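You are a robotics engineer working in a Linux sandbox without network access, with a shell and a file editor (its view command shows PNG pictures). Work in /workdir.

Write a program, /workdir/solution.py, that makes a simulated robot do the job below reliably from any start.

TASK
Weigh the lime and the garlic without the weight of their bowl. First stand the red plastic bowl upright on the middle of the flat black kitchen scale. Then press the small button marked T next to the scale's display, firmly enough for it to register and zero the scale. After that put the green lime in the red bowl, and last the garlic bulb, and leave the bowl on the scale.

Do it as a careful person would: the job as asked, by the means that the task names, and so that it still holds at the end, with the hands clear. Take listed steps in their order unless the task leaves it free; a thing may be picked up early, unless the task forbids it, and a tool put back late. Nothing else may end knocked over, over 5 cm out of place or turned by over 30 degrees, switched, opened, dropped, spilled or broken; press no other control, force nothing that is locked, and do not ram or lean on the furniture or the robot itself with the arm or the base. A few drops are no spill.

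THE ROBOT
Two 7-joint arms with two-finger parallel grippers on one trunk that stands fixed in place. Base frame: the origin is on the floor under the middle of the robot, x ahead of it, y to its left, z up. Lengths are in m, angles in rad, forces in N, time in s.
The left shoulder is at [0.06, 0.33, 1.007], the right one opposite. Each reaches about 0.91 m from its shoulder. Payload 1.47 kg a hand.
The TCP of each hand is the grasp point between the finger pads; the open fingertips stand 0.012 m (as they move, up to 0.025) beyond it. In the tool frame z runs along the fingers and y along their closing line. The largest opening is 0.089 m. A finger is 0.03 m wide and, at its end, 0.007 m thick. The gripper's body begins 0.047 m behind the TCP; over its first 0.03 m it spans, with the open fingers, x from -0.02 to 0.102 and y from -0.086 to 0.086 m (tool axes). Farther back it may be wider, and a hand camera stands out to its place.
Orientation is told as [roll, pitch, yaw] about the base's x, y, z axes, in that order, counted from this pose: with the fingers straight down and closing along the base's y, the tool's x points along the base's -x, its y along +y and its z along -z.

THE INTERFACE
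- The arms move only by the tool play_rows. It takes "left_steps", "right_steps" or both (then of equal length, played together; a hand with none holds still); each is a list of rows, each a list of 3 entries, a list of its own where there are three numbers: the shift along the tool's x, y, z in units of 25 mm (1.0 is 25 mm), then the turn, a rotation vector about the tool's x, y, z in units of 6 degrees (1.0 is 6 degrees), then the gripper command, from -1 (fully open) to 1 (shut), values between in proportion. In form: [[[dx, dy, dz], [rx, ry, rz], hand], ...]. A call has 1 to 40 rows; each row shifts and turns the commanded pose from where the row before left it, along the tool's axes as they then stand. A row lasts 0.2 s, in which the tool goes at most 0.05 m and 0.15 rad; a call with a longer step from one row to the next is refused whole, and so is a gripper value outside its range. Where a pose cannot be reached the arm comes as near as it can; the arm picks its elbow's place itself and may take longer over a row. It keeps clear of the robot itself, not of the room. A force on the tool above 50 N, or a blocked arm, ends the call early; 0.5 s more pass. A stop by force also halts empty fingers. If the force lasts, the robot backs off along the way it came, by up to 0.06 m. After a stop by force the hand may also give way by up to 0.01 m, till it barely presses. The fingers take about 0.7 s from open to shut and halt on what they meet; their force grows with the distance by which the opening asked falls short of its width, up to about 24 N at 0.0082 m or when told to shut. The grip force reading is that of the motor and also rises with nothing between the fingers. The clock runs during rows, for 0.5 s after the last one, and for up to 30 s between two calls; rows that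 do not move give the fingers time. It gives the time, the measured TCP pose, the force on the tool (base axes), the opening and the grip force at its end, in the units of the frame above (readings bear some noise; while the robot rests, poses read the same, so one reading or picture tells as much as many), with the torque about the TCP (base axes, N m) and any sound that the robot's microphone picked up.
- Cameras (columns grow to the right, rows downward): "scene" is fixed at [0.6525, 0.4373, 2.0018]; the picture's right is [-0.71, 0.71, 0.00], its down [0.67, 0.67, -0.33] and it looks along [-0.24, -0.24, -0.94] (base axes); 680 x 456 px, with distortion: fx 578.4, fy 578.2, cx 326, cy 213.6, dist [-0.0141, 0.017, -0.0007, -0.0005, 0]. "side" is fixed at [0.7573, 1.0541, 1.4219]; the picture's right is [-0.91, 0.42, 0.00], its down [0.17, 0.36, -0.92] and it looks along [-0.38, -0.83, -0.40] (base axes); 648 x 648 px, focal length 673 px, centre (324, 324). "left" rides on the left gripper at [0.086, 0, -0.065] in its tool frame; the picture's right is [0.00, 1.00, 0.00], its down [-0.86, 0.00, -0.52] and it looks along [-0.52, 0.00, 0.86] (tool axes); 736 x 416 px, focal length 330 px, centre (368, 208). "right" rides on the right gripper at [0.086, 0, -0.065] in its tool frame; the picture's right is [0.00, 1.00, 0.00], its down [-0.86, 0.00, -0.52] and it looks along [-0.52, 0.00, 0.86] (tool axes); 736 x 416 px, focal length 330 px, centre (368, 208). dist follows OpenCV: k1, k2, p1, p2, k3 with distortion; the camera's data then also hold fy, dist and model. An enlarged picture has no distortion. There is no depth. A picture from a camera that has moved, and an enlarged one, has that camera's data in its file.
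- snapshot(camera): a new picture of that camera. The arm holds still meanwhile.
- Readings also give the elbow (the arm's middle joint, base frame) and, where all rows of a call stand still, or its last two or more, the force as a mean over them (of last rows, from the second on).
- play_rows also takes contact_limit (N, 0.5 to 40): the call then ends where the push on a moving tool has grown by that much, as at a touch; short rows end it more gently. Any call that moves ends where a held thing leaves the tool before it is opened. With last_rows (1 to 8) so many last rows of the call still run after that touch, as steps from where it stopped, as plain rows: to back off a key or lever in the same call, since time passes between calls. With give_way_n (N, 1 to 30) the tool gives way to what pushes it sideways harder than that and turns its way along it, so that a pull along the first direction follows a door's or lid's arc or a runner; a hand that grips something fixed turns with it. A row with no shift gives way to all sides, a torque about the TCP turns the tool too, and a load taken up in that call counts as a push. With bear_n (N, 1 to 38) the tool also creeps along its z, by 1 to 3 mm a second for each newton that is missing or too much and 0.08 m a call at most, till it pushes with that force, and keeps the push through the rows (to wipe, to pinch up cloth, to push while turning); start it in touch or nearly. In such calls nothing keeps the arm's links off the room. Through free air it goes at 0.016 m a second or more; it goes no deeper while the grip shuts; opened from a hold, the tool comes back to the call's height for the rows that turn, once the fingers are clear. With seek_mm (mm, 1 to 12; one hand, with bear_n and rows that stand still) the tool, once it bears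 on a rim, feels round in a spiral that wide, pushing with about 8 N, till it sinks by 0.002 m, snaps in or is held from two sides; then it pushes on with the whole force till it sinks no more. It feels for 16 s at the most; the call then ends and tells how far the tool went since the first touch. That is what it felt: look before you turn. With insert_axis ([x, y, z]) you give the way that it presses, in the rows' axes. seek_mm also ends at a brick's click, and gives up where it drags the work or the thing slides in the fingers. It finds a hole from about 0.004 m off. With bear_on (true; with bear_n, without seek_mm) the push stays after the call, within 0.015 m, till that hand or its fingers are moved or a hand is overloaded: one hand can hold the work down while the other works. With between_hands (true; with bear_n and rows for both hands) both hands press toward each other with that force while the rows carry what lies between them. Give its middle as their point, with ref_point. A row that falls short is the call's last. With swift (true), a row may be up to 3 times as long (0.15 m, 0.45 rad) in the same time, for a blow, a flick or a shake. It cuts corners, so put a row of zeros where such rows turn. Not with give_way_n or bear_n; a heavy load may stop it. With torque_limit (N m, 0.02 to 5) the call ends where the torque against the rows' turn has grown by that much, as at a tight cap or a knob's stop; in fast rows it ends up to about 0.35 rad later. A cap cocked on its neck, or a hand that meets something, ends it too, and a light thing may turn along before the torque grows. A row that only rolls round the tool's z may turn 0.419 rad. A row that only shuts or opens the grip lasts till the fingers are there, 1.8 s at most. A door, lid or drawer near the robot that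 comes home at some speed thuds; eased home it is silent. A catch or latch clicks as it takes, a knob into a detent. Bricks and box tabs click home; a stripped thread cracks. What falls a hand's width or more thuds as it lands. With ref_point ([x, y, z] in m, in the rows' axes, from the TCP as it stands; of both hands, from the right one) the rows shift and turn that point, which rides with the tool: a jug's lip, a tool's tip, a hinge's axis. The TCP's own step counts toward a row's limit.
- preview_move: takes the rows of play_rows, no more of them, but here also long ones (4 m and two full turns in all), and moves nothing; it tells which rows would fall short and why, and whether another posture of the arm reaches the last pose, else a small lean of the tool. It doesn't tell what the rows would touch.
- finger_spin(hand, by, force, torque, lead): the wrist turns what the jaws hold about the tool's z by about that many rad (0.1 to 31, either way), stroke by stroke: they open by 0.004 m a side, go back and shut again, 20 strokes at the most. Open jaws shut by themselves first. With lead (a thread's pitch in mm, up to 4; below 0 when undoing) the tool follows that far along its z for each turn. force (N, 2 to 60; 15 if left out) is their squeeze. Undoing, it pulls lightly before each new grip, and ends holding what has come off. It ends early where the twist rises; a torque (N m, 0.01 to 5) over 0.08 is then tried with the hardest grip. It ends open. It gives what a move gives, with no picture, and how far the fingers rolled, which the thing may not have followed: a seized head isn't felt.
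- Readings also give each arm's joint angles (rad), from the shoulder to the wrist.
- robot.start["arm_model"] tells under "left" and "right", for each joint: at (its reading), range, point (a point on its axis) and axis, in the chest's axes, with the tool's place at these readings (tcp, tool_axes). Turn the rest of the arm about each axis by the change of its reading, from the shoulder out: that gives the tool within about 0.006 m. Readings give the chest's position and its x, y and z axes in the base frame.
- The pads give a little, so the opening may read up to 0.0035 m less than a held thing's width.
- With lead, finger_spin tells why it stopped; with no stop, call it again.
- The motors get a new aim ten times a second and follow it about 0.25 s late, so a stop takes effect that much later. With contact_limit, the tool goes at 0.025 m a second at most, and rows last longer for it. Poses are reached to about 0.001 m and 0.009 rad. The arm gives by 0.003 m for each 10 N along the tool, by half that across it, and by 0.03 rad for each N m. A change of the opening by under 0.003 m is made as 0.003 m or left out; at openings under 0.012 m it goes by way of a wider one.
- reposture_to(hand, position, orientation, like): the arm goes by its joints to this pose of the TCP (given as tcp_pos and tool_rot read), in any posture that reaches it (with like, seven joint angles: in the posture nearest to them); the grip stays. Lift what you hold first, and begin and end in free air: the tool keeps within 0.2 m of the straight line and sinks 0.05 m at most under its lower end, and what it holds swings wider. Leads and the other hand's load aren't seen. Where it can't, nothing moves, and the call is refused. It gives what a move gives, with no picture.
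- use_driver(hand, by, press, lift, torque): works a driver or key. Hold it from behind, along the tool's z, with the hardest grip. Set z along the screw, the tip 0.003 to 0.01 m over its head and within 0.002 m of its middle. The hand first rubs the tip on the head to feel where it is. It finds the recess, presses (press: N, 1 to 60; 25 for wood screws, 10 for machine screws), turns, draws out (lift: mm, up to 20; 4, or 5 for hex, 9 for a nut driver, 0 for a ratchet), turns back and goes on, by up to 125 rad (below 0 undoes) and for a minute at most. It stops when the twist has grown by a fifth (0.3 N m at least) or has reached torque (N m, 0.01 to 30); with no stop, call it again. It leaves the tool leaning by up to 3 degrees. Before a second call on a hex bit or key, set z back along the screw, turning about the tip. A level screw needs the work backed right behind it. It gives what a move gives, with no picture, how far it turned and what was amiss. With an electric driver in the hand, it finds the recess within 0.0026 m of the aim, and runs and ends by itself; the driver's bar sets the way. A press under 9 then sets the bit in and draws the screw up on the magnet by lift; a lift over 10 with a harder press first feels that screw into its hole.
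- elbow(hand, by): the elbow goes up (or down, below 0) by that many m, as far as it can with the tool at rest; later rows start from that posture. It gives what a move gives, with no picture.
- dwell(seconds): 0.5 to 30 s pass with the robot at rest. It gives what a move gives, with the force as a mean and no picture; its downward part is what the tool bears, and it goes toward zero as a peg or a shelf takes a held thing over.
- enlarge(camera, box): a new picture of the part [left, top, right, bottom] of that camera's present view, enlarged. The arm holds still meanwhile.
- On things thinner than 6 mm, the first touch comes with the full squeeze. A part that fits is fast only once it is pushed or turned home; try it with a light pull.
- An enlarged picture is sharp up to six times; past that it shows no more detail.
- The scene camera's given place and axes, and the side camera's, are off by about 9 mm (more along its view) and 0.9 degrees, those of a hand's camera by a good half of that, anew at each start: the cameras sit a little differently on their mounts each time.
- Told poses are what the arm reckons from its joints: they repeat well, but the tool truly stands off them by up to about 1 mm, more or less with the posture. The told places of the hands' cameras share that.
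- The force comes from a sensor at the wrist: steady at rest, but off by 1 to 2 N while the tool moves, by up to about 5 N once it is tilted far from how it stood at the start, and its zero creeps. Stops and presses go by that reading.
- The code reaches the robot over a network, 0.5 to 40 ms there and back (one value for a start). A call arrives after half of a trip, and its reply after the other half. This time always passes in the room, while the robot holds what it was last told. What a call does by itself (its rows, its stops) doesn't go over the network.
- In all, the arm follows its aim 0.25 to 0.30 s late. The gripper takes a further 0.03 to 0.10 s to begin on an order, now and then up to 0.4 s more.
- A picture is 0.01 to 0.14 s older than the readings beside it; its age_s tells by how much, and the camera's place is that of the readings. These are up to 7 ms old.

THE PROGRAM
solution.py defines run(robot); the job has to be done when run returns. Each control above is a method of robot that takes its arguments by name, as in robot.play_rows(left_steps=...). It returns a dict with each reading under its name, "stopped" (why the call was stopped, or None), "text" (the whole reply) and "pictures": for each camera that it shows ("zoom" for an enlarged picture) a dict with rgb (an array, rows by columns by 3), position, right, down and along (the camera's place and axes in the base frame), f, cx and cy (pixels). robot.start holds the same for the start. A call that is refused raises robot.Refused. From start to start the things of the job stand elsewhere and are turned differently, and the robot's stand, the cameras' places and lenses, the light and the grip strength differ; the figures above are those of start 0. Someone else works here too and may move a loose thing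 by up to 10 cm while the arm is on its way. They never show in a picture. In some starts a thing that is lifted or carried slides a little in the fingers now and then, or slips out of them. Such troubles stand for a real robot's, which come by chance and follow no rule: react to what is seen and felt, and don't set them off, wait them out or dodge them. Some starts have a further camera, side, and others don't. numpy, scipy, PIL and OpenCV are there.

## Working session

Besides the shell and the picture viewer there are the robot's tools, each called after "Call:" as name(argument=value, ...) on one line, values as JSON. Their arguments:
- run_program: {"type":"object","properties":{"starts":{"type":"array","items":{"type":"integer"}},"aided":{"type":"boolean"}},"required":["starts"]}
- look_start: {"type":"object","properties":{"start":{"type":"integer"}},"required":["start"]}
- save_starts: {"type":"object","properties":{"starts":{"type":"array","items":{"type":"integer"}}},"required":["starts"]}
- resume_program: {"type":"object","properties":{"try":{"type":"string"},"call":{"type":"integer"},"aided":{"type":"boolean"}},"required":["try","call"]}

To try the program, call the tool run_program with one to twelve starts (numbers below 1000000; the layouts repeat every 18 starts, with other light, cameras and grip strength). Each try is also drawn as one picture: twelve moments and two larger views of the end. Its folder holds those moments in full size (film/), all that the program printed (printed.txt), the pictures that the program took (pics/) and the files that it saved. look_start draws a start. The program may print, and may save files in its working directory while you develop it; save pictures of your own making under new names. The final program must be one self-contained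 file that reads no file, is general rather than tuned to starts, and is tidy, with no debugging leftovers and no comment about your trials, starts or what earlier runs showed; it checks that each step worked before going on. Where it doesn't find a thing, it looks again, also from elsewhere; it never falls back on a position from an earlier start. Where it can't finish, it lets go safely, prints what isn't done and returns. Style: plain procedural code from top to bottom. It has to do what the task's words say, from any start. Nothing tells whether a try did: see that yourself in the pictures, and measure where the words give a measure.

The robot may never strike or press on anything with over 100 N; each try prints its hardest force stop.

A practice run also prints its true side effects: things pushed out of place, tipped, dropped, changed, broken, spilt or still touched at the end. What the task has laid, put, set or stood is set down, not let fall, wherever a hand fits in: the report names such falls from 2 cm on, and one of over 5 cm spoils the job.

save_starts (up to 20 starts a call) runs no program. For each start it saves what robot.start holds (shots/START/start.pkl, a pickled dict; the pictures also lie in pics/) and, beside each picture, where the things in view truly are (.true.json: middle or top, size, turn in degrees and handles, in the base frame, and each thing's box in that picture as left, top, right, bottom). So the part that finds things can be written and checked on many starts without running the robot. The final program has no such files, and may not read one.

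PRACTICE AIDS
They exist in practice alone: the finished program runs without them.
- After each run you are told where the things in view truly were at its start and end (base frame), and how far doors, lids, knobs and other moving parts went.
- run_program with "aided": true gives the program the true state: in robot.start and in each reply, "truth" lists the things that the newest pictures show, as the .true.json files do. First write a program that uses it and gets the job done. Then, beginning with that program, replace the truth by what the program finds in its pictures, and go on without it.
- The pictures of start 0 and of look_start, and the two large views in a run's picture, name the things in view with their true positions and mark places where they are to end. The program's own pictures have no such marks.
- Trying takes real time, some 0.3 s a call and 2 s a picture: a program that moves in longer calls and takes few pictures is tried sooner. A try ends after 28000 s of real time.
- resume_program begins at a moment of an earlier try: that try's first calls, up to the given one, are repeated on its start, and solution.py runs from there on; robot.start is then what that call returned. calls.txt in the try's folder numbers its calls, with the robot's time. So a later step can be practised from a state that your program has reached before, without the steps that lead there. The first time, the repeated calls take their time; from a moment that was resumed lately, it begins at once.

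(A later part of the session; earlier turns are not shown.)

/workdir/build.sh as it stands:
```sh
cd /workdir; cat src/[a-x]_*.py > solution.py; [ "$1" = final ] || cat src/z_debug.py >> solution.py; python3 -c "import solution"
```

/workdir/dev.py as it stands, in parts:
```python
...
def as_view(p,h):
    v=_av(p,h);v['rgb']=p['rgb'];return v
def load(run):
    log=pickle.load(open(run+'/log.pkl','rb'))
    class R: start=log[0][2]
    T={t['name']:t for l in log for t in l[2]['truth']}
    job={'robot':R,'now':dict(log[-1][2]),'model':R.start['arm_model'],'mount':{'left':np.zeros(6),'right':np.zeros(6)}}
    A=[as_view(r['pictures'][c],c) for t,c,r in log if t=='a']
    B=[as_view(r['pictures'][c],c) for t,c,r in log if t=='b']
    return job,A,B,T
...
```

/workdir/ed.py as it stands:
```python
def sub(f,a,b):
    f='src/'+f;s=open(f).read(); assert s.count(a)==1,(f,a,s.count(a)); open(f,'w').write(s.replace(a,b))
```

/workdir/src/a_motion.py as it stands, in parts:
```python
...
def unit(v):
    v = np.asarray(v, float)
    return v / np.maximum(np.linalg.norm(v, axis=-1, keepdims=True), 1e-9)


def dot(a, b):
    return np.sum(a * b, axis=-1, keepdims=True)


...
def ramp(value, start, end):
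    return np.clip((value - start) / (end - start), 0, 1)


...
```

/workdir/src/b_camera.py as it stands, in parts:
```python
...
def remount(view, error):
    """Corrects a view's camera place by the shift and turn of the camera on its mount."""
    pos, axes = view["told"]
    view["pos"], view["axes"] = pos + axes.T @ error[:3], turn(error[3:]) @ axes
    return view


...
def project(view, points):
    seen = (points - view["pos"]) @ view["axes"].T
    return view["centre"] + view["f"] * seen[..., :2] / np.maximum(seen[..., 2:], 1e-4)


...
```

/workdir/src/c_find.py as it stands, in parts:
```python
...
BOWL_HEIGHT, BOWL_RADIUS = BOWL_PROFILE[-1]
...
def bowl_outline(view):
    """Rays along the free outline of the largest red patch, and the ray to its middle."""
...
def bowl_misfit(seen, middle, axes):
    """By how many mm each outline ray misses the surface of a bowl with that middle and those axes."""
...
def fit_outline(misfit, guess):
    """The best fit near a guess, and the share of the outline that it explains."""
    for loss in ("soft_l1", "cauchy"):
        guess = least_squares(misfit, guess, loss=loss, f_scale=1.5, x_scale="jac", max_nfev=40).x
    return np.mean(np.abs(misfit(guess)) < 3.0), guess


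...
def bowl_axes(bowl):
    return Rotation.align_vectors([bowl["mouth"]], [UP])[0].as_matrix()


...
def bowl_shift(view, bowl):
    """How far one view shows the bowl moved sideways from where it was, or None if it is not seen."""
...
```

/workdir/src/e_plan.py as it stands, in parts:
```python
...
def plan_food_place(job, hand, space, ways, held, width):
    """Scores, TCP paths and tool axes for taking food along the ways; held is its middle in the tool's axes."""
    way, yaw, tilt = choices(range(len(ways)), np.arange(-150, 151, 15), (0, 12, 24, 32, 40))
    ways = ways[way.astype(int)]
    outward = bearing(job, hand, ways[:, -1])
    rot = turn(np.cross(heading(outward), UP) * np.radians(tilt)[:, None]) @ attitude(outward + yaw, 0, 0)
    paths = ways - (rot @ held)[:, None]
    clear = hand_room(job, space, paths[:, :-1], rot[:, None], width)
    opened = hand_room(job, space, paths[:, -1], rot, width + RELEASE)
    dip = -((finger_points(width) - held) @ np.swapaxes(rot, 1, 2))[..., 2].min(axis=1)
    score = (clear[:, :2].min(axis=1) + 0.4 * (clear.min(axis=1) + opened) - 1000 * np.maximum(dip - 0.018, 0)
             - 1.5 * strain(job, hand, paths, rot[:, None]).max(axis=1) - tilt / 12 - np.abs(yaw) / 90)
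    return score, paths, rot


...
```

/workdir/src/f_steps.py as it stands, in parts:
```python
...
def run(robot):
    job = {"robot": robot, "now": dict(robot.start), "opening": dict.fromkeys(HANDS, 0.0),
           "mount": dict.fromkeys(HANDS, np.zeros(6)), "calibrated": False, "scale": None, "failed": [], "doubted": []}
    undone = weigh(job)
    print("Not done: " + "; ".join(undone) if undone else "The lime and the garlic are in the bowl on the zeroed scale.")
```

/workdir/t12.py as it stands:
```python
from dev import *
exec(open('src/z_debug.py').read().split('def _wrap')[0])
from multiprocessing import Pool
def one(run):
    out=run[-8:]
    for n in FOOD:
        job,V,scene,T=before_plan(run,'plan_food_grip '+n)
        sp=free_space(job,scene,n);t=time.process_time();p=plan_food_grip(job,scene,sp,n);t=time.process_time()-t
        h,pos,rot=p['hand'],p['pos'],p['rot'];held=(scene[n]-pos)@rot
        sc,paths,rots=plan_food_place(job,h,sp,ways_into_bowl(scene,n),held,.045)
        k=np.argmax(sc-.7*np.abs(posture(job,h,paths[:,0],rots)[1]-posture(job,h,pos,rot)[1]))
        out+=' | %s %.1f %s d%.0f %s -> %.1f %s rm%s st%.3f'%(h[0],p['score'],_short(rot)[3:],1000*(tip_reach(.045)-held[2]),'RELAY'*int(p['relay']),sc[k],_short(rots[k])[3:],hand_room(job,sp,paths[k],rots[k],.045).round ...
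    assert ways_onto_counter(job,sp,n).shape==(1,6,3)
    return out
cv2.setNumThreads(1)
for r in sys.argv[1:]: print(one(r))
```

Call:
run_program(starts=[204,205,206,208,210,211,212,213], aided=false)

```text
start 204: the program ran to its end; ended at 214 s after 160 calls; force stops 0; side effects: none; picture: runs/012_start204/film.png
truly, at the start (base frame, m): plastic bowl middle [0.566, 0.384, 0.93], turned 168.0 degrees; kitchen scale pan top [0.648, -0.23, 0.918], turned -90.0 degrees; kitchen scale tare button middle [0.544, -0.285, 0.919], slid to -0.0 (shut 0.0, open 0.002); lime middle [0.677, 0.222, 0.921], turned 100.0 degrees; garlic bulb middle [0.683, -0.06, 0.918], turned -7.0 degrees; tongs middle [0.54, 0.016, 0.915], turned 90.0 degrees; bread slice middle [0.581, 0.667, 0.917]; rice measuring cup middle [0.58, 0.53, 0.933], turned 90.0 degrees; bread board middle [0.58, 0.725, 0.905], turned 92.0 degrees; kitchen scale middle [0.63, -0.23, 0.909], turned -90.0 degrees; bread slice middle [0.581, 0.782, 0.917]; mixer beater middle [0.74, 0.08, 1.17], turned to -0.0 degrees (shut 0.0, open 360.0); toaster browning dial middle [0.691, 0.66, 0.938], turned to 100.0 degrees (shut 0.0, open 250.0); toaster cancel button middle [0.695, 0.72, 0.938], slid to -0.0 (shut 0.0, open 0.002)
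truly, at the end (base frame, m): plastic bowl middle [0.648, -0.223, 0.948], turned 115.0 degrees; kitchen scale pan top [0.648, -0.23, 0.918], turned -90.0 degrees; kitchen scale tare button middle [0.544, -0.285, 0.919], slid to -0.0 (shut 0.0, open 0.002); lime middle [0.638, -0.2, 0.946], turned -56.0 degrees; garlic bulb middle [0.666, -0.239, 0.943], turned 20.0 degrees; rice measuring cup middle [0.58, 0.53, 0.933], turned 90.0 degrees; cream jug middle [0.58, 0.23, 0.945], turned 90.0 degrees; empty drink can middle [0.34, -0.7, 1.101], turned -180.0 degrees; clay filter tap middle [0.715, -0.54, 1.088], turned to 0.0 degrees (shut 0.0, open 60.0); kitchen scale middle [0.63, -0.23, 0.909], turned -90.0 degrees; rice cooker heat dial middle [0.713, 0.4, 0.952], turned to 210.0 degrees (shut 210.0, open 0.0); empty drink can middle [0.255, -0.7, 1.101], turned -140.0 degrees; plastic beaker middle [0.69, -0.54, 0.958], turned 90.0 degrees; bread slice middle [0.581, 0.667, 0.917]; empty drink can middle [0.17, -0.7, 1.101], turned -100.0 degrees; rice cooker lid middle [0.843, 0.4, 1.115], turned -90.0 degrees
truly, parts that move: kitchen scale tare button slides from 0 (shut) to 2 (open) mm: -0 at the start, -0 to 2 on the way, -0 at the end; mixer beater turns from 0 (shut) to 360 (open) degrees: -0 at the start, -0 to -0 on the way, -0 at the end; toaster browning dial turns from 0 (shut) to 250 (open) degrees: 100 at the start, 100 to 100 on the way, 100 at the end; toaster cancel button slides from 0 (shut) to 2 (open) mm: -0 at the start, -0 to -0 on the way, -0 at the end; rice cooker heat dial turns from 210 (shut) to 0 (open) degrees: 210 at the start, 210 to 210 on the way, 210 at the end; clay filter tap turns from 0 (shut) to 60 (open) degrees: 0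 at the start, 0 to 0 on the way, 0 at the end; mixer head turns from 0 (shut) to 55 (open) degrees: 55 at the start, 55 to 55 on the way, 55 at the end; torch switch turns from -10 (shut) to 10 (open) degrees: -10 at the start, -10 to -10 on the way, -10 at the end
The lime and the garlic are in the bowl on the zeroed scale.

start 205: the program ran to its end; ended at 208 s after 158 calls; force stops 0; side effects: none; picture: runs/012_start205/film.png
truly, at the start (base frame, m): plastic bowl middle [0.55, 0.43, 0.93], turned 90.0 degrees; kitchen scale pan top [0.598, -0.18, 0.918], turned -90.0 degrees; kitchen scale tare button middle [0.494, -0.235, 0.919], slid to -0.0 (shut 0.0, open 0.002); lime middle [0.578, 0.153, 0.921], turned 85.0 degrees; garlic bulb middle [0.638, -0.018, 0.918], turned -1.0 degrees; tongs middle [0.49, 0.066, 0.915], turned 90.0 degrees; kitchen scale middle [0.58, -0.18, 0.909], turned -90.0 degrees; mixer beater middle [0.69, 0.13, 1.17], turned to -0.0 degrees (shut 0.0, open 360.0); cream jug middle [0.53, 0.28, 0.945], turned 90.0 degrees
truly, at the end (base frame, m): plastic bowl middle [0.596, -0.179, 0.948], turned 33.0 degrees; kitchen scale pan top [0.598, -0.18, 0.918], turned -90.0 degrees; kitchen scale tare button middle [0.494, -0.235, 0.919], slid to -0.0 (shut 0.0, open 0.002); lime middle [0.58, -0.159, 0.946], turned 35.0 degrees; garlic bulb middle [0.61, -0.201, 0.944], turned 13.0 degrees; cream jug middle [0.53, 0.28, 0.945], turned 90.0 degrees; clay filter tap middle [0.665, -0.49, 1.088], turned to 0.0 degrees (shut 0.0, open 60.0); rice measuring cup middle [0.53, 0.58, 0.933], turned 90.0 degrees; plastic beaker middle [0.64, -0.49, 0.958], turned 90.0 degrees; rice cooker heat dial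 middle [0.663, 0.45, 0.952], turned to 210.0 degrees (shut 210.0, open 0.0); kitchen scale middle [0.58, -0.18, 0.909], turned -90.0 degrees; mixer beater middle [0.69, 0.13, 1.17], turned to -0.0 degrees (shut 0.0, open 360.0); rice cooker lid middle [0.793, 0.45, 1.115], turned -90.0 degrees; bread slice middle [0.531, 0.717, 0.917]; tongs middle [0.49, 0.066, 0.915], turned 90.0 degrees; clay filter jar middle [0.772, -0.49, 1.11], turned -90.0 degrees
truly, parts that move: kitchen scale tare button slides from 0 (shut) to 2 (open) mm: -0 at the start, -0 to 2 on the way, -0 at the end; mixer beater turns from 0 (shut) to 360 (open) degrees: -0 at the start, -0 to -0 on the way, -0 at the end; clay filter tap turns from 0 (shut) to 60 (open) degrees: 0 at the start, 0 to 0 on the way, 0 at the end; rice cooker heat dial turns from 210 (shut) to 0 (open) degrees: 210 at the start, 210 to 210 on the way, 210 at the end; mixer head turns from 0 (shut) to 55 (open) degrees: 55 at the start, 55 to 55 on the way, 55 at the end; torch switch turns from -10 (shut) to 10 (open) degrees: -10 at the start, -10 to -10 on the way, -10 at the end; toaster browning dial turns from 0 (shut) to 250 (open) degrees: 100 at the start, 100 to 100 on the way, 100 at the end; counter top drawer slides from 0 (shut) to 360 (open) mm: 0 at the start, 0 to 0 on the way, 0 at the end
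The lime and the garlic are in the bowl on the zeroed scale.

start 206: the program ran to its end; ended at 214 s after 160 calls; force stops 0; side effects: none; picture: runs/012_start206/film.png
truly, at the start (base frame, m): plastic bowl middle [0.65, 0.38, 0.93], turned 90.0 degrees; kitchen scale pan top [0.698, -0.23, 0.918], turned -90.0 degrees; kitchen scale tare button middle [0.594, -0.285, 0.919], slid to -0.0 (shut 0.0, open 0.002); lime middle [0.67, 0.021, 0.921], turned -88.0 degrees; garlic bulb middle [0.668, -0.086, 0.918], turned 37.0 degrees; tongs middle [0.59, 0.016, 0.915], turned 90.0 degrees
truly, at the end (base frame, m): plastic bowl middle [0.694, -0.225, 0.948], turned 44.0 degrees; kitchen scale pan top [0.698, -0.23, 0.918], turned -90.0 degrees; kitchen scale tare button middle [0.594, -0.285, 0.919], slid to -0.0 (shut 0.0, open 0.002); lime middle [0.719, -0.219, 0.946], turned -105.0 degrees; garlic bulb middle [0.673, -0.226, 0.943], turned -101.0 degrees; rice measuring cup middle [0.63, 0.53, 0.933], turned 90.0 degrees; cream jug middle [0.63, 0.23, 0.945], turned 90.0 degrees; empty drink can middle [0.39, -0.7, 1.101], turned -180.0 degrees; clay filter tap middle [0.765, -0.54, 1.088], turned to 0.0 degrees (shut 0.0, open 60.0); kitchen scale middle [0.68, -0.23, 0.909], turned -90.0 degrees; empty drink can middle [0.305, -0.7, 1.101], turned -140.0 degrees; rice cooker heat dial middle [0.763, 0.4, 0.952], turned to 210.0 degrees (shut 210.0, open 0.0); plastic beaker middle [0.74, -0.54, 0.958], turned 90.0 degrees; bread slice middle [0.631, 0.667, 0.917]; empty drink can middle [0.22, -0.7, 1.101], turned -100.0 degrees; rice cooker lid middle [0.893, 0.4, 1.115], turned -90.0 degrees
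truly, parts that move: kitchen scale tare button slides from 0 (shut) to 2 (open) mm: -0 at the start, -0 to 2 on the way, -0 at the end; mixer beater turns from 0 (shut) to 360 (open) degrees: -0 at the start, -0 to -0 on the way, -0 at the end; clay filter tap turns from 0 (shut) to 60 (open) degrees: 0 at the start, 0 to 0 on the way, 0 at the end; rice cooker heat dial turns from 210 (shut) to 0 (open) degrees: 210 at the start, 210 to 210 on the way, 210 at the end; toaster browning dial turns from 0 (shut) to 250 (open) degrees: 100 at the start, 100 to 100 on the way, 100 at the end; mixer head turns from 0 (shut) to 55 (open) degrees: 55 at the start, 55 to 55 on the way, 55 at the end; torch switch turns from -10 (shut) to 10 (open) degrees: -10 at the start, -10 to -10 on the way, -10 at the end; toaster cancel button slides from 0 (shut) to 2 (open) mm: -0 at the start, -0 to -0 on the way, -0 at the end
The lime and the garlic are in the bowl on the zeroed scale.

start 208: the program ran to its end; ended at 270 s after 196 calls; force stops 0; side effects: none; picture: runs/012_start208/film.png
truly, at the start (base frame, m): plastic bowl middle [0.609, 0.331, 0.93], turned 8.0 degrees; kitchen scale pan top [0.698, -0.28, 0.918], turned -90.0 degrees; kitchen scale tare button middle [0.594, -0.335, 0.919], slid to -0.0 (shut 0.0, open 0.002); lime middle [0.678, 0.053, 0.921], turned 85.0 degrees; garlic bulb middle [0.731, -0.151, 0.918], turned -176.0 degrees; tongs middle [0.59, -0.034, 0.915], turned 90.0 degrees
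truly, at the end (base frame, m): plastic bowl middle [0.699, -0.28, 0.948], turned -33.0 degrees; kitchen scale pan top [0.698, -0.28, 0.918], turned -90.0 degrees; kitchen scale tare button middle [0.594, -0.335, 0.919], slid to -0.0 (shut 0.0, open 0.002); lime middle [0.717, -0.255, 0.946], turned -35.0 degrees; garlic bulb middle [0.697, -0.301, 0.943], turned 151.0 degrees; rice measuring cup middle [0.63, 0.48, 0.933], turned 90.0 degrees; kitchen scale middle [0.68, -0.28, 0.909], turned -90.0 degrees; cream jug middle [0.63, 0.18, 0.945], turned 90.0 degrees; rice cooker heat dial middle [0.763, 0.35, 0.952], turned to 210.0 degrees (shut 210.0, open 0.0); bread slice middle [0.631, 0.617, 0.917]; clay filter tap middle [0.765, -0.59, 1.088], turned to 0.0 degrees (shut 0.0, open 60.0); empty drink can middle [0.39, -0.75, 1.101], turned -180.0 degrees; plastic beaker middle [0.74, -0.59, 0.958], turned 90.0 degrees; bread board middle [0.63, 0.675, 0.905], turned 92.0 degrees; toaster browning dial middle [0.741, 0.61, 0.938], turned to 100.0 degrees (shut 0.0, open 250.0); empty drink can middle [0.305, -0.75, 1.101], turned -140.0 degrees
truly, parts that move: kitchen scale tare button slides from 0 (shut) to 2 (open) mm: -0 at the start, -0 to 2 on the way, -0 at the end; rice cooker heat dial turns from 210 (shut) to 0 (open) degrees: 210 at the start, 210 to 210 on the way, 210 at the end; clay filter tap turns from 0 (shut) to 60 (open) degrees: 0 at the start, 0 to 0 on the way, 0 at the end; toaster browning dial turns from 0 (shut) to 250 (open) degrees: 100 at the start, 100 to 100 on the way, 100 at the end; mixer beater turns from 0 (shut) to 360 (open) degrees: -0 at the start, -0 to -0 on the way, -0 at the end; mixer head turns from 0 (shut) to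 55 (open) degrees: 55 at the start, 55 to 55 on the way, 55 at the end; torch switch turns from -10 (shut) to 10 (open) degrees: -10 at the start, -10 to -10 on the way, -10 at the end; toaster cancel button slides from 0 (shut) to 2 (open) mm: -0 at the start, -0 to -0 on the way, -0 at the end
The lime and the garlic are in the bowl on the zeroed scale.

start 210: the program ran to its end; ended at 214 s after 160 calls; force stops 0; side effects: none; picture: runs/012_start210/film.png
truly, at the start (base frame, m): plastic bowl middle [0.65, 0.38, 0.93], turned 90.0 degrees; kitchen scale pan top [0.698, -0.23, 0.918], turned -90.0 degrees; kitchen scale tare button middle [0.594, -0.285, 0.919], slid to -0.0 (shut 0.0, open 0.002); lime middle [0.703, -0.07, 0.921], turned 93.0 degrees; garlic bulb middle [0.669, 0.011, 0.918], turned 70.0 degrees; tongs middle [0.59, 0.016, 0.915], turned 90.0 degrees; cream jug middle [0.63, 0.23, 0.945], turned 90.0 degrees; mixer beater middle [0.79, 0.08, 1.17], turned to -0.0 degrees (shut 0.0, open 360.0)
truly, at the end (base frame, m): plastic bowl middle [0.695, -0.224, 0.948], turned 44.0 degrees; kitchen scale pan top [0.698, -0.23, 0.918], turned -90.0 degrees; kitchen scale tare button middle [0.594, -0.285, 0.919], slid to -0.0 (shut 0.0, open 0.002); lime middle [0.723, -0.221, 0.946], turned 3.0 degrees; garlic bulb middle [0.677, -0.216, 0.943], turned -94.0 degrees; rice measuring cup middle [0.63, 0.53, 0.933], turned 90.0 degrees; cream jug middle [0.63, 0.23, 0.945], turned 90.0 degrees; empty drink can middle [0.39, -0.7, 1.101], turned -180.0 degrees; clay filter tap middle [0.765, -0.54, 1.088], turned to 0.0 degrees (shut 0.0, open 60.0); kitchen scale middle [0.68, -0.23, 0.909], turned -90.0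 degrees; rice cooker heat dial middle [0.763, 0.4, 0.952], turned to 210.0 degrees (shut 210.0, open 0.0); plastic beaker middle [0.74, -0.54, 0.958], turned 90.0 degrees; bread slice middle [0.631, 0.667, 0.917]; rice cooker lid middle [0.893, 0.4, 1.115], turned -90.0 degrees; toaster browning dial middle [0.741, 0.66, 0.938], turned to 100.0 degrees (shut 0.0, open 250.0)
truly, parts that move: kitchen scale tare button slides from 0 (shut) to 2 (open) mm: -0 at the start, -0 to 2 on the way, -0 at the end; mixer beater turns from 0 (shut) to 360 (open) degrees: -0 at the start, -0 to -0 on the way, -0 at the end; clay filter tap turns from 0 (shut) to 60 (open) degrees: 0 at the start, 0 to 0 on the way, 0 at the end; rice cooker heat dial turns from 210 (shut) to 0 (open) degrees: 210 at the start, 210 to 210 on the way, 210 at the end; toaster browning dial turns from 0 (shut) to 250 (open) degrees: 100 at the start, 100 to 100 on the way, 100 at the end; mixer head turns from 0 (shut) to 55 (open) degrees: 55 at the start, 55 to 55 on the way, 55 at the end; torch switch turns from -10 (shut) to 10 (open) degrees: -10 at the start, -10 to -10 on the way, -10 at the end; toaster lever slides from 0 (shut) to 76 (open) mm: -0 at the start, -0 to -0 on the way, -0 at the end
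The lime and the garlic are in the bowl on the zeroed scale.

start 211: the program ran to its end; ended at 259 s after 192 calls; force stops 0; side effects: none; picture: runs/012_start211/film.png
truly, at the start (base frame, m): plastic bowl middle [0.6, 0.38, 0.93], turned 90.0 degrees; kitchen scale pan top [0.648, -0.23, 0.918], turned -90.0 degrees; kitchen scale tare button middle [0.544, -0.285, 0.919], slid to -0.0 (shut 0.0, open 0.002); lime middle [0.615, 0.126, 0.921], turned 3.0 degrees; garlic bulb middle [0.62, -0.031, 0.918], turned 24.0 degrees; tongs middle [0.54, 0.016, 0.915], turned 90.0 degrees; bread slice middle [0.581, 0.667, 0.917]; rice measuring cup middle [0.58, 0.53, 0.933], turned 90.0 degrees; bread board middle [0.58, 0.725, 0.905], turned 92.0 degrees; mixer beater middle [0.74, 0.08, 1.17], turned to -0.0 degrees (shut 0.0, open 360.0); bread slice middle [0.581, 0.782, 0.917]; kitchen scale middle [0.63, -0.23, 0.909], turned -90.0 degrees; toaster browning dial middle [0.691, 0.66, 0.938], turned to 100.0 degrees (shut 0.0, open 250.0)
truly, at the end (base frame, m): plastic bowl middle [0.648, -0.227, 0.948], turned 44.0 degrees; kitchen scale pan top [0.648, -0.23, 0.918], turned -90.0 degrees; kitchen scale tare button middle [0.544, -0.285, 0.919], slid to -0.0 (shut 0.0, open 0.002); lime middle [0.654, -0.203, 0.946], turned -115.0 degrees; garlic bulb middle [0.641, -0.241, 0.943], turned 118.0 degrees; rice measuring cup middle [0.58, 0.53, 0.933], turned 90.0 degrees; cream jug middle [0.58, 0.23, 0.945], turned 90.0 degrees; empty drink can middle [0.34, -0.7, 1.101], turned -180.0 degrees; clay filter tap middle [0.715, -0.54, 1.088], turned to 0.0 degrees (shut 0.0, open 60.0); kitchen scale middle [0.63, -0.23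, 0.909], turned -90.0 degrees; rice cooker heat dial middle [0.713, 0.4, 0.952], turned to 210.0 degrees (shut 210.0, open 0.0); empty drink can middle [0.255, -0.7, 1.101], turned -140.0 degrees; plastic beaker middle [0.69, -0.54, 0.958], turned 90.0 degrees; bread slice middle [0.581, 0.667, 0.917]; empty drink can middle [0.17, -0.7, 1.101], turned -100.0 degrees; rice cooker lid middle [0.843, 0.4, 1.115], turned -90.0 degrees
truly, parts that move: kitchen scale tare button slides from 0 (shut) to 2 (open) mm: -0 at the start, -0 to 2 on the way, -0 at the end; mixer beater turns from 0 (shut) to 360 (open) degrees: -0 at the start, -0 to -0 on the way, -0 at the end; toaster browning dial turns from 0 (shut) to 250 (open) degrees: 100 at the start, 100 to 100 on the way, 100 at the end; rice cooker heat dial turns from 210 (shut) to 0 (open) degrees: 210 at the start, 210 to 210 on the way, 210 at the end; clay filter tap turns from 0 (shut) to 60 (open) degrees: 0 at the start, 0 to 0 on the way, 0 at the end; mixer head turns from 0 (shut) to 55 (open) degrees: 55 at the start, 55 to 55 on the way, 55 at the end; torch switch turns from -10 (shut) to 10 (open) degrees: -10 at the start, -10 to -10 on the way, -10 at the end; toaster lever slides from 0 (shut) to 76 (open) mm: -0 at the start, -0 to -0 on the way, -0 at the end
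The lime and the garlic are in the bowl on the zeroed scale.

start 212: the program ran to its end; ended at 208 s after 158 calls; force stops 0; side effects: none; picture: runs/012_start212/film.png
truly, at the start (base frame, m): plastic bowl middle [0.55, 0.43, 0.93], turned 90.0 degrees; kitchen scale pan top [0.598, -0.18, 0.918], turned -90.0 degrees; kitchen scale tare button middle [0.494, -0.235, 0.919], slid to -0.0 (shut 0.0, open 0.002); lime middle [0.553, 0.057, 0.921], turned 19.0 degrees; garlic bulb middle [0.61, -0.048, 0.918], turned 73.0 degrees; rice measuring cup middle [0.53, 0.58, 0.933], turned 90.0 degrees; kitchen scale middle [0.58, -0.18, 0.909], turned -90.0 degrees; tongs middle [0.49, 0.066, 0.915], turned 90.0 degrees; bread slice middle [0.531, 0.717, 0.917]; bread board middle [0.53, 0.775, 0.905], turned 92.0 degrees; bread slice middle [0.531, 0.832, 0.917]; toaster browning dial middle [0.642, 0.71, 0.938], turned to 100.0 degrees (shut 0.0, open 250.0); mixer beater middle [0.69, 0.13, 1.17], turned to -0.0 degrees (shut 0.0, open 360.0); toaster cancel button middle [0.645, 0.77, 0.938], slid to -0.0 (shut 0.0, open 0.002)
truly, at the end (base frame, m): plastic bowl middle [0.599, -0.179, 0.948], turned 34.0 degrees; kitchen scale pan top [0.598, -0.18, 0.918], turned -90.0 degrees; kitchen scale tare button middle [0.494, -0.235, 0.919], slid to -0.0 (shut 0.0, open 0.002); lime middle [0.585, -0.156, 0.946], turned -28.0 degrees; garlic bulb middle [0.61, -0.194, 0.943], turned 71.0 degrees; empty drink can middle [0.29, -0.65, 1.101], turned -180.0 degrees; cream jug middle [0.53, 0.28, 0.945], turned 90.0 degrees; empty drink can middle [0.205, -0.65, 1.101], turned -140.0 degrees; clay filter tap middle [0.665, -0.49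, 1.088], turned to 0.0 degrees (shut 0.0, open 60.0); rice measuring cup middle [0.53, 0.58, 0.933], turned 90.0 degrees; plastic beaker middle [0.64, -0.49, 0.958], turned 90.0 degrees; rice cooker heat dial middle [0.663, 0.45, 0.952], turned to 210.0 degrees (shut 210.0, open 0.0); empty drink can middle [0.12, -0.65, 1.101], turned -100.0 degrees; kitchen scale middle [0.58, -0.18, 0.909], turned -90.0 degrees; mixer beater middle [0.69, 0.13, 1.17], turned to -0.0 degrees (shut 0.0, open 360.0); rice cooker lid middle [0.793, 0.45, 1.115], turned -90.0 degrees
truly, parts that move: kitchen scale tare button slides from 0 (shut) to 2 (open) mm: -0 at the start, -0 to 2 on the way, -0 at the end; toaster browning dial turns from 0 (shut) to 250 (open) degrees: 100 at the start, 100 to 100 on the way, 100 at the end; mixer beater turns from 0 (shut) to 360 (open) degrees: -0 at the start, -0 to -0 on the way, -0 at the end; toaster cancel button slides from 0 (shut) to 2 (open) mm: -0 at the start, -0 to -0 on the way, -0 at the end; clay filter tap turns from 0 (shut) to 60 (open) degrees: 0 at the start, 0 to 0 on the way, 0 at the end; rice cooker heat dial turns from 210 (shut) to 0 (open) degrees: 210 at the start, 210 to 210 on the way, 210 at the end; mixer head turns from 0 (shut) to 55 (open) degrees: 55 at the start, 55 to 55 on the way, 55 at the end; torch switch turns from -10 (shut) to 10 (open) degrees: -10 at the start, -10 to -10 on the way, -10 at the end
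The lime and the garlic are in the bowl on the zeroed scale.

start 213: the program ran to its end; ended at 210 s after 158 calls; force stops 0; side effects: none; picture: runs/012_start213/film.png
truly, at the start (base frame, m): plastic bowl middle [0.589, 0.373, 0.93], turned -179.0 degrees; kitchen scale pan top [0.648, -0.23, 0.918], turned -90.0 degrees; kitchen scale tare button middle [0.544, -0.285, 0.919], slid to -0.0 (shut 0.0, open 0.002); lime middle [0.628, 0.102, 0.921], turned 85.0 degrees; garlic bulb middle [0.694, -0.098, 0.918], turned -157.0 degrees; tongs middle [0.54, 0.016, 0.915], turned 90.0 degrees; kitchen scale middle [0.63, -0.23, 0.909], turned -90.0 degrees; mixer beater middle [0.74, 0.08, 1.17], turned to -0.0 degrees (shut 0.0, open 360.0)
truly, at the end (base frame, m): plastic bowl middle [0.649, -0.228, 0.948], turned 133.0 degrees; kitchen scale pan top [0.648, -0.23, 0.918], turned -90.0 degrees; kitchen scale tare button middle [0.544, -0.285, 0.919], slid to -0.0 (shut 0.0, open 0.002); lime middle [0.633, -0.201, 0.947], turned 31.0 degrees; garlic bulb middle [0.669, -0.231, 0.943], turned 74.0 degrees; rice measuring cup middle [0.58, 0.53, 0.933], turned 90.0 degrees; cream jug middle [0.58, 0.23, 0.945], turned 90.0 degrees; clay filter tap middle [0.715, -0.54, 1.088], turned to 0.0 degrees (shut 0.0, open 60.0); kitchen scale middle [0.63, -0.23, 0.909], turned -90.0 degrees; rice cooker heat dial middle [0.713, 0.4, 0.952], turned to 210.0 degrees (shut 210.0, open 0.0); empty drink can middle [0.255, -0.7, 1.101], turned -140.0 degrees; plastic beaker middle [0.69, -0.54, 0.958], turned 90.0 degrees; bread slice middle [0.581, 0.667, 0.917]; rice cooker lid middle [0.843, 0.4, 1.115], turned -90.0 degrees;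 toaster browning dial middle [0.692, 0.66, 0.938], turned to 100.0 degrees (shut 0.0, open 250.0)
truly, parts that move: kitchen scale tare button slides from 0 (shut) to 2 (open) mm: -0 at the start, -0 to 2 on the way, -0 at the end; mixer beater turns from 0 (shut) to 360 (open) degrees: -0 at the start, -0 to -0 on the way, -0 at the end; rice cooker heat dial turns from 210 (shut) to 0 (open) degrees: 210 at the start, 210 to 210 on the way, 210 at the end; clay filter tap turns from 0 (shut) to 60 (open) degrees: 0 at the start, 0 to 0 on the way, 0 at the end; toaster browning dial turns from 0 (shut) to 250 (open) degrees: 100 at the start, 100 to 100 on the way, 100 at the end; mixer head turns from 0 (shut) to 55 (open) degrees: 55 at the start, 55 to 55 on the way, 55 at the end; torch switch turns from -10 (shut) to 10 (open) degrees: -10 at the start, -10 to -10 on the way, -10 at the end; toaster lever slides from 0 (shut) to 76 (open) mm: -0 at the start, -0 to -0 on the way, -0 at the end
The lime and the garlic are in the bowl on the zeroed scale.
```

```bash
cd /workdir; python3 brief.py runs/012_*; sed -n 2,20p runs/012_start208/trace.txt | grep -v straighten | cut -c1-230; grep ^survey runs/012_start208/trace.txt | sed -E 's/mouth.*pan/pan/' | cut -c1-170; echo; grep ^survey runs/012_start211/trace.txt | sed -E 's/mouth.*pan/pan/' | cut -c1-170
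```

```text
012_start204 | bowl 23.21 left (-84,-1,18) sh:1 w5.3 sh:3 sh:3 zero:T | lime 5.234 left (120,0,0) sh:1 w44.4 W0.9 sh:1 | garlic 8.252 right (105,0,-7) sh:4 w38.4 W0.7 sh:3 w50.3
012_start205 | bowl 23.9 left (102,2,-19) sh:2 w6.1 w6.3 sh:3 sh:3 zero:T | lime 11.83 right (172,-8,-7) sh:1 w45.6 W0.8 sh:2 | garlic 12.63 right (105,10,0) sh:2 w44.1 W0.6 sh:1
012_start206 | bowl 21.41 left (95,1,-18) sh:0 w5.1 sh:3 sh:3 zero:T | lime 13.14 right (-7,30,0) sh:1 w46.7 W0.8 sh:1 | garlic 10.75 right (150,-8,0) sh:2 w45.6 W0.3 sh:2
012_start208 | bowl 19.61 left (-90,-1,18) sh:0 w5.2 w2.9 sh:3 sh:3 zero:T | lime 9.618 right (180,-16,-7) sh:1 w46.0 W0.8 w45.5 sh:None | lime 9.618 right (180,-16,-7) sh:0 w45.2 W0.5 sh:4 | garlic 6.85 right (98,0,-7) sh:2 w45.2 W0.7 sh:None
012_start210 | bowl 21.35 left (95,1,-19) sh:2 w5.1 sh:2 sh:2 zero:T | lime 13.03 right (82,10,-7) sh:1 w43.2 W0.6 sh:3 | garlic 8.609 right (165,-16,0) sh:3 w43.9 W0.2 sh:1
012_start211 | bowl 23.27 left (-85,-1,18) sh:2 w4.8 w3.8 sh:3 sh:3 zero:T | lime 7.449 right (172,-8,-7) sh:2 w43.5 W0.6 sh:2 | garlic 13.39 right (-23,0,0) sh:4 w44.5 W0.5 sh:None w43.5 | garlic 13.39 right (-23,0,0) sh:4 w44.5 W0.3 sh:3
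012_start212 | bowl 23.9 left (101,1,-18) sh:3 w6.4 w6.1 sh:2 sh:2 zero:T | lime 9.259 right (172,0,0) sh:2 w43.2 W0.6 sh:2 | garlic 10.64 right (120,-8,0) sh:3 w44.8 W0.8 w44.5 sh:1
012_start213 | bowl 23.21 left (-85,-1,18) sh:1 w6.0 sh:2 sh:3 zero:T | lime 10.8 right (172,-8,-7) sh:1 w46.8 W1.0 sh:2 | garlic 9.693 right (90,10,0) sh:2 w41.2 W0.7 w40.8 sh:1
survey [pics 4:16] -> {bowl:{foot:[0.6091, 0.3307, 0.9003], mouth:[0.0113, -0.0174, 0.9998]}, scale:{ahead:[1.0, 0.0058, 0.0], pan:[0.6987, -0.2801, 0.9188]}, lime:[0.6785, 0.051, 0.9218], garlic:[0.7324, -0.1504, 0.9178]}
plan_bowl_grip [pics 16:16] -> {score:19.61, hand:left, pos:[0.5337, 0.3297, 0.9531], rot:ypr(-90,-1,18), above:[0.5148, 0.3287, 1.0101], opening:0.036, side:1}
   33.4 l 16  [0.5145, 0.3294, 1.0094] ypr(-90,-1,18) j [ 0.6 -0.5 -1.4] e0.38 F [0.2, -0.2, -0.4] w 0.0359 
bowl_shift [pics 17:17] -> [-0.0005, 0.0, 0.0]
   36.4 l 2 {'contact_limit': 5} [0.5334, 0.3296, 0.954] ypr(-90,-1,19) j [ 0.6 -0.6 -1.4] e0.36 F [0.3, -0.3, -0.2] w 0.0359 
   38.0 l 3  [0.5333, 0.3295, 0.9541] ypr(-90,-1,19) j [ 0.6 -0.6 -1.4] e0.36 F [0.1, -0.5, 0.2] w 0.0052 
   38.9 l 2  [0.5336, 0.3294, 0.9732] ypr(-90,-1,18) j [ 0.6 -0.6 -1.4] e0.37 F [0.5, -0.3, -1.1] w 0.0052 
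   45.5 l 29  [0.6284, -0.213, 0.9922] ypr(-134,0,31) j [ 0.9 -0.2 -1.6] e0.15 F [0.1, -0.4, -1.0] w 0.0029 
   48.1 l 13 {'contact_limit': 3} [0.6373, -0.2209, 0.9691] ypr(-134,0,31) j [ 0.8 -0.2 -1.6] e0.14 F [0.1, -0.4, 0.5] w 0.0029 STOP stopped in row 10 (left hand): touch
   49.3 l 3  [0.6373, -0.2209, 0.9691] ypr(-134,0,31) j [ 0.8 -0.2 -1.6] e0.14 F [0.1, -0.6, 0.6] w 0.0029 
   50.4 l 5 {'contact_limit': 3} [0.6377, -0.2219, 0.9692] ypr(-134,0,31) j [ 0.8 -0.1 -1.6] e0.14 F [0.0, -0.1, 1.0] w 0.0029 STOP stopped in row 3 (left hand): touch
   52.1 l 3  [0.6368, -0.2214, 0.9689] ypr(-134,0,31) j [ 0.8 -0.1 -1.6] e0.14 F [0.5, -0.7, 0.0] w 0.0161 
   53.4 l 3  [0.6368, -0.2214, 0.9689] ypr(-134,0,31) j [ 0.8 -0.1 -1.6] e0.14 F [0.2, -0.5, -0.3] w 0.0299 
   54.8 l 4  [0.6147, -0.2, 1.0204] ypr(-134,0,31) j [ 0.9 -0.2 -1.6] e0.17 F [0.2, -0.6, -0.8] w 0.0299 
   60.8 l 27  [0.5262, 0.3009, 1.1704] ypr(0,0,0) j [ 0.8 -0.8  0. ] e0.32 F [0.1, -0.3, -0.1] w 0.0299 
carry_bowl [pics 16:18] -> None
survey [pics 18:30] -> {bowl:{foot:[0.6977, -0.2825, 0.9184], mouth:[-0.014, 0.038, 0.9992]}, scale:{ahead:[1.0, 0.0087, 0.0], pan:[0.6987, -0.2796, 0.9188]}, lime:[0.6788, 0.0509, 0.9218], garlic:[0.7325, -0.1497, 0.9178]}
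   81.7 r 5  [0.5251, -0.2861, 1.0392] ypr(5,32,0) j [ 0.1 -0.   0. ] e-0.34 F [-0.1, -0.1, -0.6] w 0.0 
survey [pics 4:16] -> {bowl:{foot:[0.6091, 0.3307, 0.9003], pan:[0.6987, -0.2801, 0.9188]}, lime:[0.6785, 0.051, 0.9218], garlic:[0.7324, -0.1504, 0.9178]}
survey [pics 18:30] -> {bowl:{foot:[0.6977, -0.2825, 0.9184], pan:[0.6987, -0.2796, 0.9188]}, lime:[0.6788, 0.0509, 0.9218], garlic:[0.7325, -0.1497, 0.9178]}
survey [pics 32:44] -> {bowl:{foot:[0.6977, -0.2824, 0.9183], pan:[0.6986, -0.2787, 0.9188]}, lime:[0.6786, 0.051, 0.9218], garlic:[0.7312, -0.1498, 0.9178]}
survey [pics 46:58] -> {bowl:{foot:[0.6979, -0.2827, 0.9184], pan:[0.6983, -0.2807, 0.9188]}, lime:[0.6782, 0.0507, 0.9218], garlic:[0.7324, -0.1497, 0.9178]}
survey [pics 60:72] -> {bowl:{foot:[0.6994, -0.2809, 0.9184], pan:[0.6983, -0.2813, 0.9188]}, lime:[0.714, -0.2535, 0.9513], garlic:[0.7313, -0.1499, 0.9178]}
survey [pics 74:86] -> {bowl:{foot:[0.6994, -0.2808, 0.9183], pan:[0.698, -0.2803, 0.9188]}, lime:[0.715, -0.2552, 0.9486], garlic:[0.6969, -0.3008, 0.9431]}

survey [pics 4:16] -> {bowl:{foot:[0.6007, 0.38, 0.9007], pan:[0.648, -0.2288, 0.919]}, lime:[0.6146, 0.1239, 0.922], garlic:[0.6154, -0.0323, 0.918]}
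survey [pics 18:30] -> {bowl:{foot:[0.6493, -0.2261, 0.9187], pan:[0.648, -0.2303, 0.919]}, lime:[0.6154, 0.1241, 0.922], garlic:[0.6151, -0.0321, 0.918]}
survey [pics 32:44] -> {bowl:{foot:[0.6493, -0.2261, 0.9187], pan:[0.6476, -0.2297, 0.919]}, lime:[0.6153, 0.124, 0.922], garlic:[0.6159, -0.0325, 0.918]}
survey [pics 46:58] -> {bowl:{foot:[0.65, -0.2262, 0.9185], pan:[0.648, -0.2294, 0.919]}, lime:[0.654, -0.2043, 0.9522], garlic:[0.6155, -0.0319, 0.918]}
survey [pics 60:72] -> {bowl:{foot:[0.6497, -0.2263, 0.9185], pan:[0.648, -0.2294, 0.919]}, lime:[0.654, -0.2044, 0.9513], garlic:[0.6149, -0.0331, 0.918]}
survey [pics 74:86] -> {bowl:{foot:[0.6479, -0.227, 0.9187], pan:[0.648, -0.2303, 0.919]}, lime:[0.6523, -0.2027, 0.9516], garlic:[0.6385, -0.2428, 0.9454]}
```

```bash
cd /workdir && cat > t13.py <<'E'
from dev import *
import re
def cases(run):
    L,job,start=pickle.load(open(run+'/log.pkl','rb'));out=[]
    for l in open(run+'/trace.txt'):
        if l.startswith('survey'):
            m=re.search(r'foot:(\[.*?\]), mouth:(\[.*?\])',l);bowl={'foot':np.array(eval(m[1])),'mouth':unit(eval(m[2]))}
        if l.startswith('bowl_shift'):
            h,p,T,n=L[int(re.search(r'pics (\d+)',l)[1])-1]
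            out.append((run[-3:],{k:p[k] for k in p},h,job['mount'][h],bowl,l.split('->')[1].strip(),n[h+'_opening']))
    return out
if __name__=='__main__':
    C=[c for r in sorted(glob.glob('runs/012_*'))+['runs/008_start0','runs/008_start17'] for c in cases(r)]
    pickle.dump(C,open('cache/bs.pkl','wb'))
    ims=[]
    for n,p,h,m,bowl,res,w in C:
        if res=='None':
            v=remount(as_view(p,h),m);im=p['rgb'][...,::-1].copy();s=bowl_outline(v)
            if s:
                mis=bowl_misfit([s],bowl['foot']+bowl['mouth']*BOWL_HEIGHT/2,bowl_axes(bowl));print(n,len(mis),np.mean(np.abs(mis)<3))
                for u,e in zip(project(v,v['pos']+s[1]),mis): cv2.circle(im,(int(u[0]),int(u[1])),3,(0,255,0) if abs(e)<3 else (255,255,0),-1)
            ims.append(cv2.resize(im,None,fx=.55,fy=.55,interpolation=cv2.INTER_AREA))
    cv2.imwrite('m.png',np.hstack(ims[:3]))
E
python3 t13.py
```

```text
208 29 0.034482758620689655
208 79 0.0
211 62 0.43548387096774194
```

View /workdir/m.png

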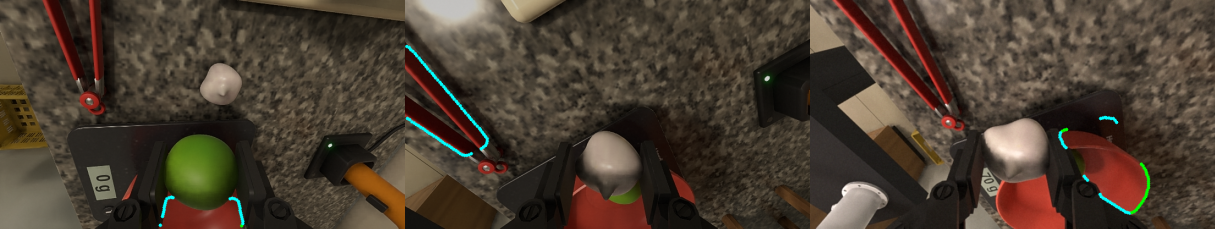

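```bash
cd /workdir && cat > t14.py <<'E'
from dev import *
C=pickle.load(open('cache/bs.pkl','rb'));rows=[];oth=[]
for n,p,h,m,bowl,res,w in C:
    v=remount(as_view(p,h),m);s=bowl_outline(v);sh=bowl_shift(v,bowl)
    mid=bowl['foot']+bowl['mouth']*BOWL_HEIGHT/2
    share=s and fit_outline(lambda g: bowl_misfit([s], np.r_[g, mid[2]], bowl_axes(bowl)), mid[:2])[0]
    txt='%s:%.2f/%s'%(n,share or 0,None if sh is None else round(1000*np.linalg.norm(sh)))
    if w<0.037 or n[0]!='2': oth.append(txt);continue
    x=-0.86*v['axes'][1]-0.52*v['axes'][2];z=-0.52*v['axes'][1]+0.86*v['axes'][2];tcp=v['pos']-0.086*x+0.065*z;d=tcp-bowl['foot']
    rows.append((abs(round((np.degrees(np.arctan2(x[1],x[0])-np.arctan2(d[1],d[0]))+180)%360-180)),txt))
print(sorted(rows));print(' '.join(oth))
E
python3 t14.py
```

```text
[(1, '208:0.38/None'), (14, '208:0.42/None'), (20, '212:0.75/2'), (24, '213:0.74/2'), (28, '208:0.61/4'), (29, '205:0.79/2'), (29, '212:0.78/1'), (34, '211:0.44/None'), (34, '211:0.65/3'), (41, '205:0.85/1'), (41, '211:0.71/3'), (94, '206:0.79/2'), (95, '210:0.94/3'), (106, '210:0.96/1'), (111, '213:0.96/1'), (119, '206:1.00/1'), (134, '204:1.00/1')]
204:0.90/1 204:1.00/3 204:1.00/3 204:0.81/3 205:0.76/2 205:1.00/3 205:1.00/3 206:0.81/0 206:1.00/3 206:1.00/3 208:0.92/1 208:1.00/2 208:1.00/3 210:0.93/2 210:1.00/2 210:1.00/2 211:0.92/3 211:1.00/3 211:1.00/3 212:0.76/3 212:1.00/2 212:1.00/1 213:0.98/1 213:1.00/2 213:1.00/3 rt0:0.94/28 rt0:0.89/1 rt0:1.00/2 rt0:1.00/2 rt0:0.99/1 rt0:0.96/3 t17:0.86/42 t17:0.81/4 t17:0.98/3 t17:1.00/2 t17:1.00/3 t17:0.96/2 t17:0.99/3
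```

```bash
cd /workdir && python3 - <<'E'
from ed import sub
sub('e_plan.py','''    score = (clear[:, :2].min(axis=1) + 0.4''','''    # From the start of the way the camera has to see its end, which the fingers must not hide.
    hidden = ramp(dot(rot[..., 0], unit((ways[:, 0] - ways[:, -1]) * [1, 1, 0]))[:, 0], 0.2, 0.7)
    score = (clear[:, :2].min(axis=1) + 0.4''')
sub('e_plan.py','- tilt / 12 - np.abs(yaw) / 90)','- tilt / 12 - np.abs(yaw) / 90 - 4 * hidden)')
E
sh build.sh; python3 t12.py runs/012_* runs/010_start{198,203,205,207}; grep -n "4[4-9]\.[0-9] s\|5[0-5]\.[0-9] s" runs/012_start208/calls.txt | head -3; cat t8.py
```

```text
start204 | l 5.2 (120,0,0) d15  -> 5.2 (-43,32,0) rm[12 12 12  7  7 -4] st0.620 | r 8.3 (105,0,-7) d10  -> 10.7 (-52,6,10) rm[12 12  6  3  4 -4] st0.574
start205 | r 11.8 (172,-8,-7) d12  -> 17.4 (1,0,0) rm[12 12 12 12 12  3] st0.580 | r 12.6 (105,10,0) d11  -> 16.5 (-61,0,0) rm[12 12 12 12 12  2] st0.603
start206 | r 13.1 (-7,30,0) d12  -> 17.0 (-6,12,3) rm[12 12 12 12 12  3] st0.588 | r 10.7 (150,-8,0) d12  -> 11.3 (10,12,0) rm[12 12 11  6  3 -2] st0.572
start208 | r 9.6 (180,-16,-7) d11  -> 17.2 (4,12,0) rm[12 12 12 12 12  4] st0.586 | r 6.3 (98,0,-7) d10  -> 9.5 (63,6,-10) rm[12 12 12 12 12 -2] st0.609
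start210 | r 13.0 (82,10,-7) d12  -> 16.7 (-6,12,3) rm[12 12 12 12 12  3] st0.603 | r 8.5 (165,-16,0) d11  -> 12.3 (-5,12,3) rm[12 12 12 10 10 -3] st0.580
start211 | r 7.3 (172,-8,-7) d13  -> 17.5 (10,0,0) rm[12 12 12 12 12  3] st0.601 | r 12.9 (-23,0,0) d14  -> 12.7 (-97,0,0) rm[12 12 12 10 10 -6] st0.594
start212 | r 9.3 (172,0,0) d15  -> 17.4 (0,0,0) rm[12 12 12 12 12  2] st0.565 | r 10.6 (120,-8,0) d11  -> 13.6 (-77,0,0) rm[12 12 12  8 12 -4] st0.591
start213 | r 10.8 (172,-8,-7) d12  -> 16.9 (-5,0,0) rm[12 12 12 12 12  3] st0.605 | r 9.7 (90,10,0) d11  -> 15.4 (-37,8,9) rm[12 12 12 12 10  2] st0.585
start198 | r 0.7 (172,-8,-7) d13  -> 16.6 (14,12,0) rm[12 12 12 12 12  2] st0.557 | r 12.7 (0,10,0) d11  -> 14.1 (-32,0,0) rm[12 12  8  8  8 -2] st0.614
start203 | r 9.2 (172,-16,-7) d11  -> 16.9 (14,12,0) rm[12 12 12 12 12  3] st0.569 | r 7.1 (98,0,-7) d10  -> 10.2 (15,32,0) rm[12 12  3 -2 -2  2] st0.506
start205 | r 11.8 (172,-8,-7) d12  -> 17.4 (1,0,0) rm[12 12 12 12 12  3] st0.580 | r 10.5 (105,10,0) d11  -> 11.5 (0,0,0) rm[12 12  4 -2 -2 -2] st0.603
start207 | r 6.0 (172,-16,0) d15  -> 17.5 (10,0,0) rm[12 12 12 12 12  2] st0.601 | r 13.1 (-23,0,0) d14  -> 14.2 (-67,0,0) rm[12 12 12 12 12 -6] st0.591
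32:32 45.5 s play_rows
33:33 45.5 s snapshot
34:34 48.1 s play_rows
from dev import *
# hover views vs truth
ims=[]
for run in sys.argv[1:]:
    L,job,start=pickle.load(open(run+'/log.pkl','rb'))
    for i,(h,p,T,n) in enumerate(L):
        if n[h+'_tcp_pos'][2]<1.05:
            v=remount(as_view(p,h),job['mount'][h]);im=p['rgb'].copy()
            for t in T or []:
                for nm,tn in(('lime','lime'),('garlic','garlic bulb')):
                    if t['name']==tn:
                        c=np.array(t['centre']);cv2.circle(im,tuple(project(v,c).astype(int).tolist()),3,(0,0,255),-1)
                        if np.linalg.norm(c-n[h+'_tcp_pos'])<0.09:
                            l=sight(v,nm,c)
                            print(run[-7:],i,nm,n[h+'_opening'],None if l is None else (v['pos']+l*(c[2]-v['pos'][2])/l[2]-c))
            cv2.putText(im,f'{run[-7:]} {i}',(5,25),0,0.9,(255,255,0),2);ims.append(cv2.resize(im,None,fx=.45,fy=.45,interpolation=cv2.INTER_AREA))
while len(ims)%4: ims.append(ims[0]*0)
cv2.imwrite('m.png',np.vstack([np.hstack(ims[i:i+4]) for i in range(0,len(ims),4)])[...,::-1])
```

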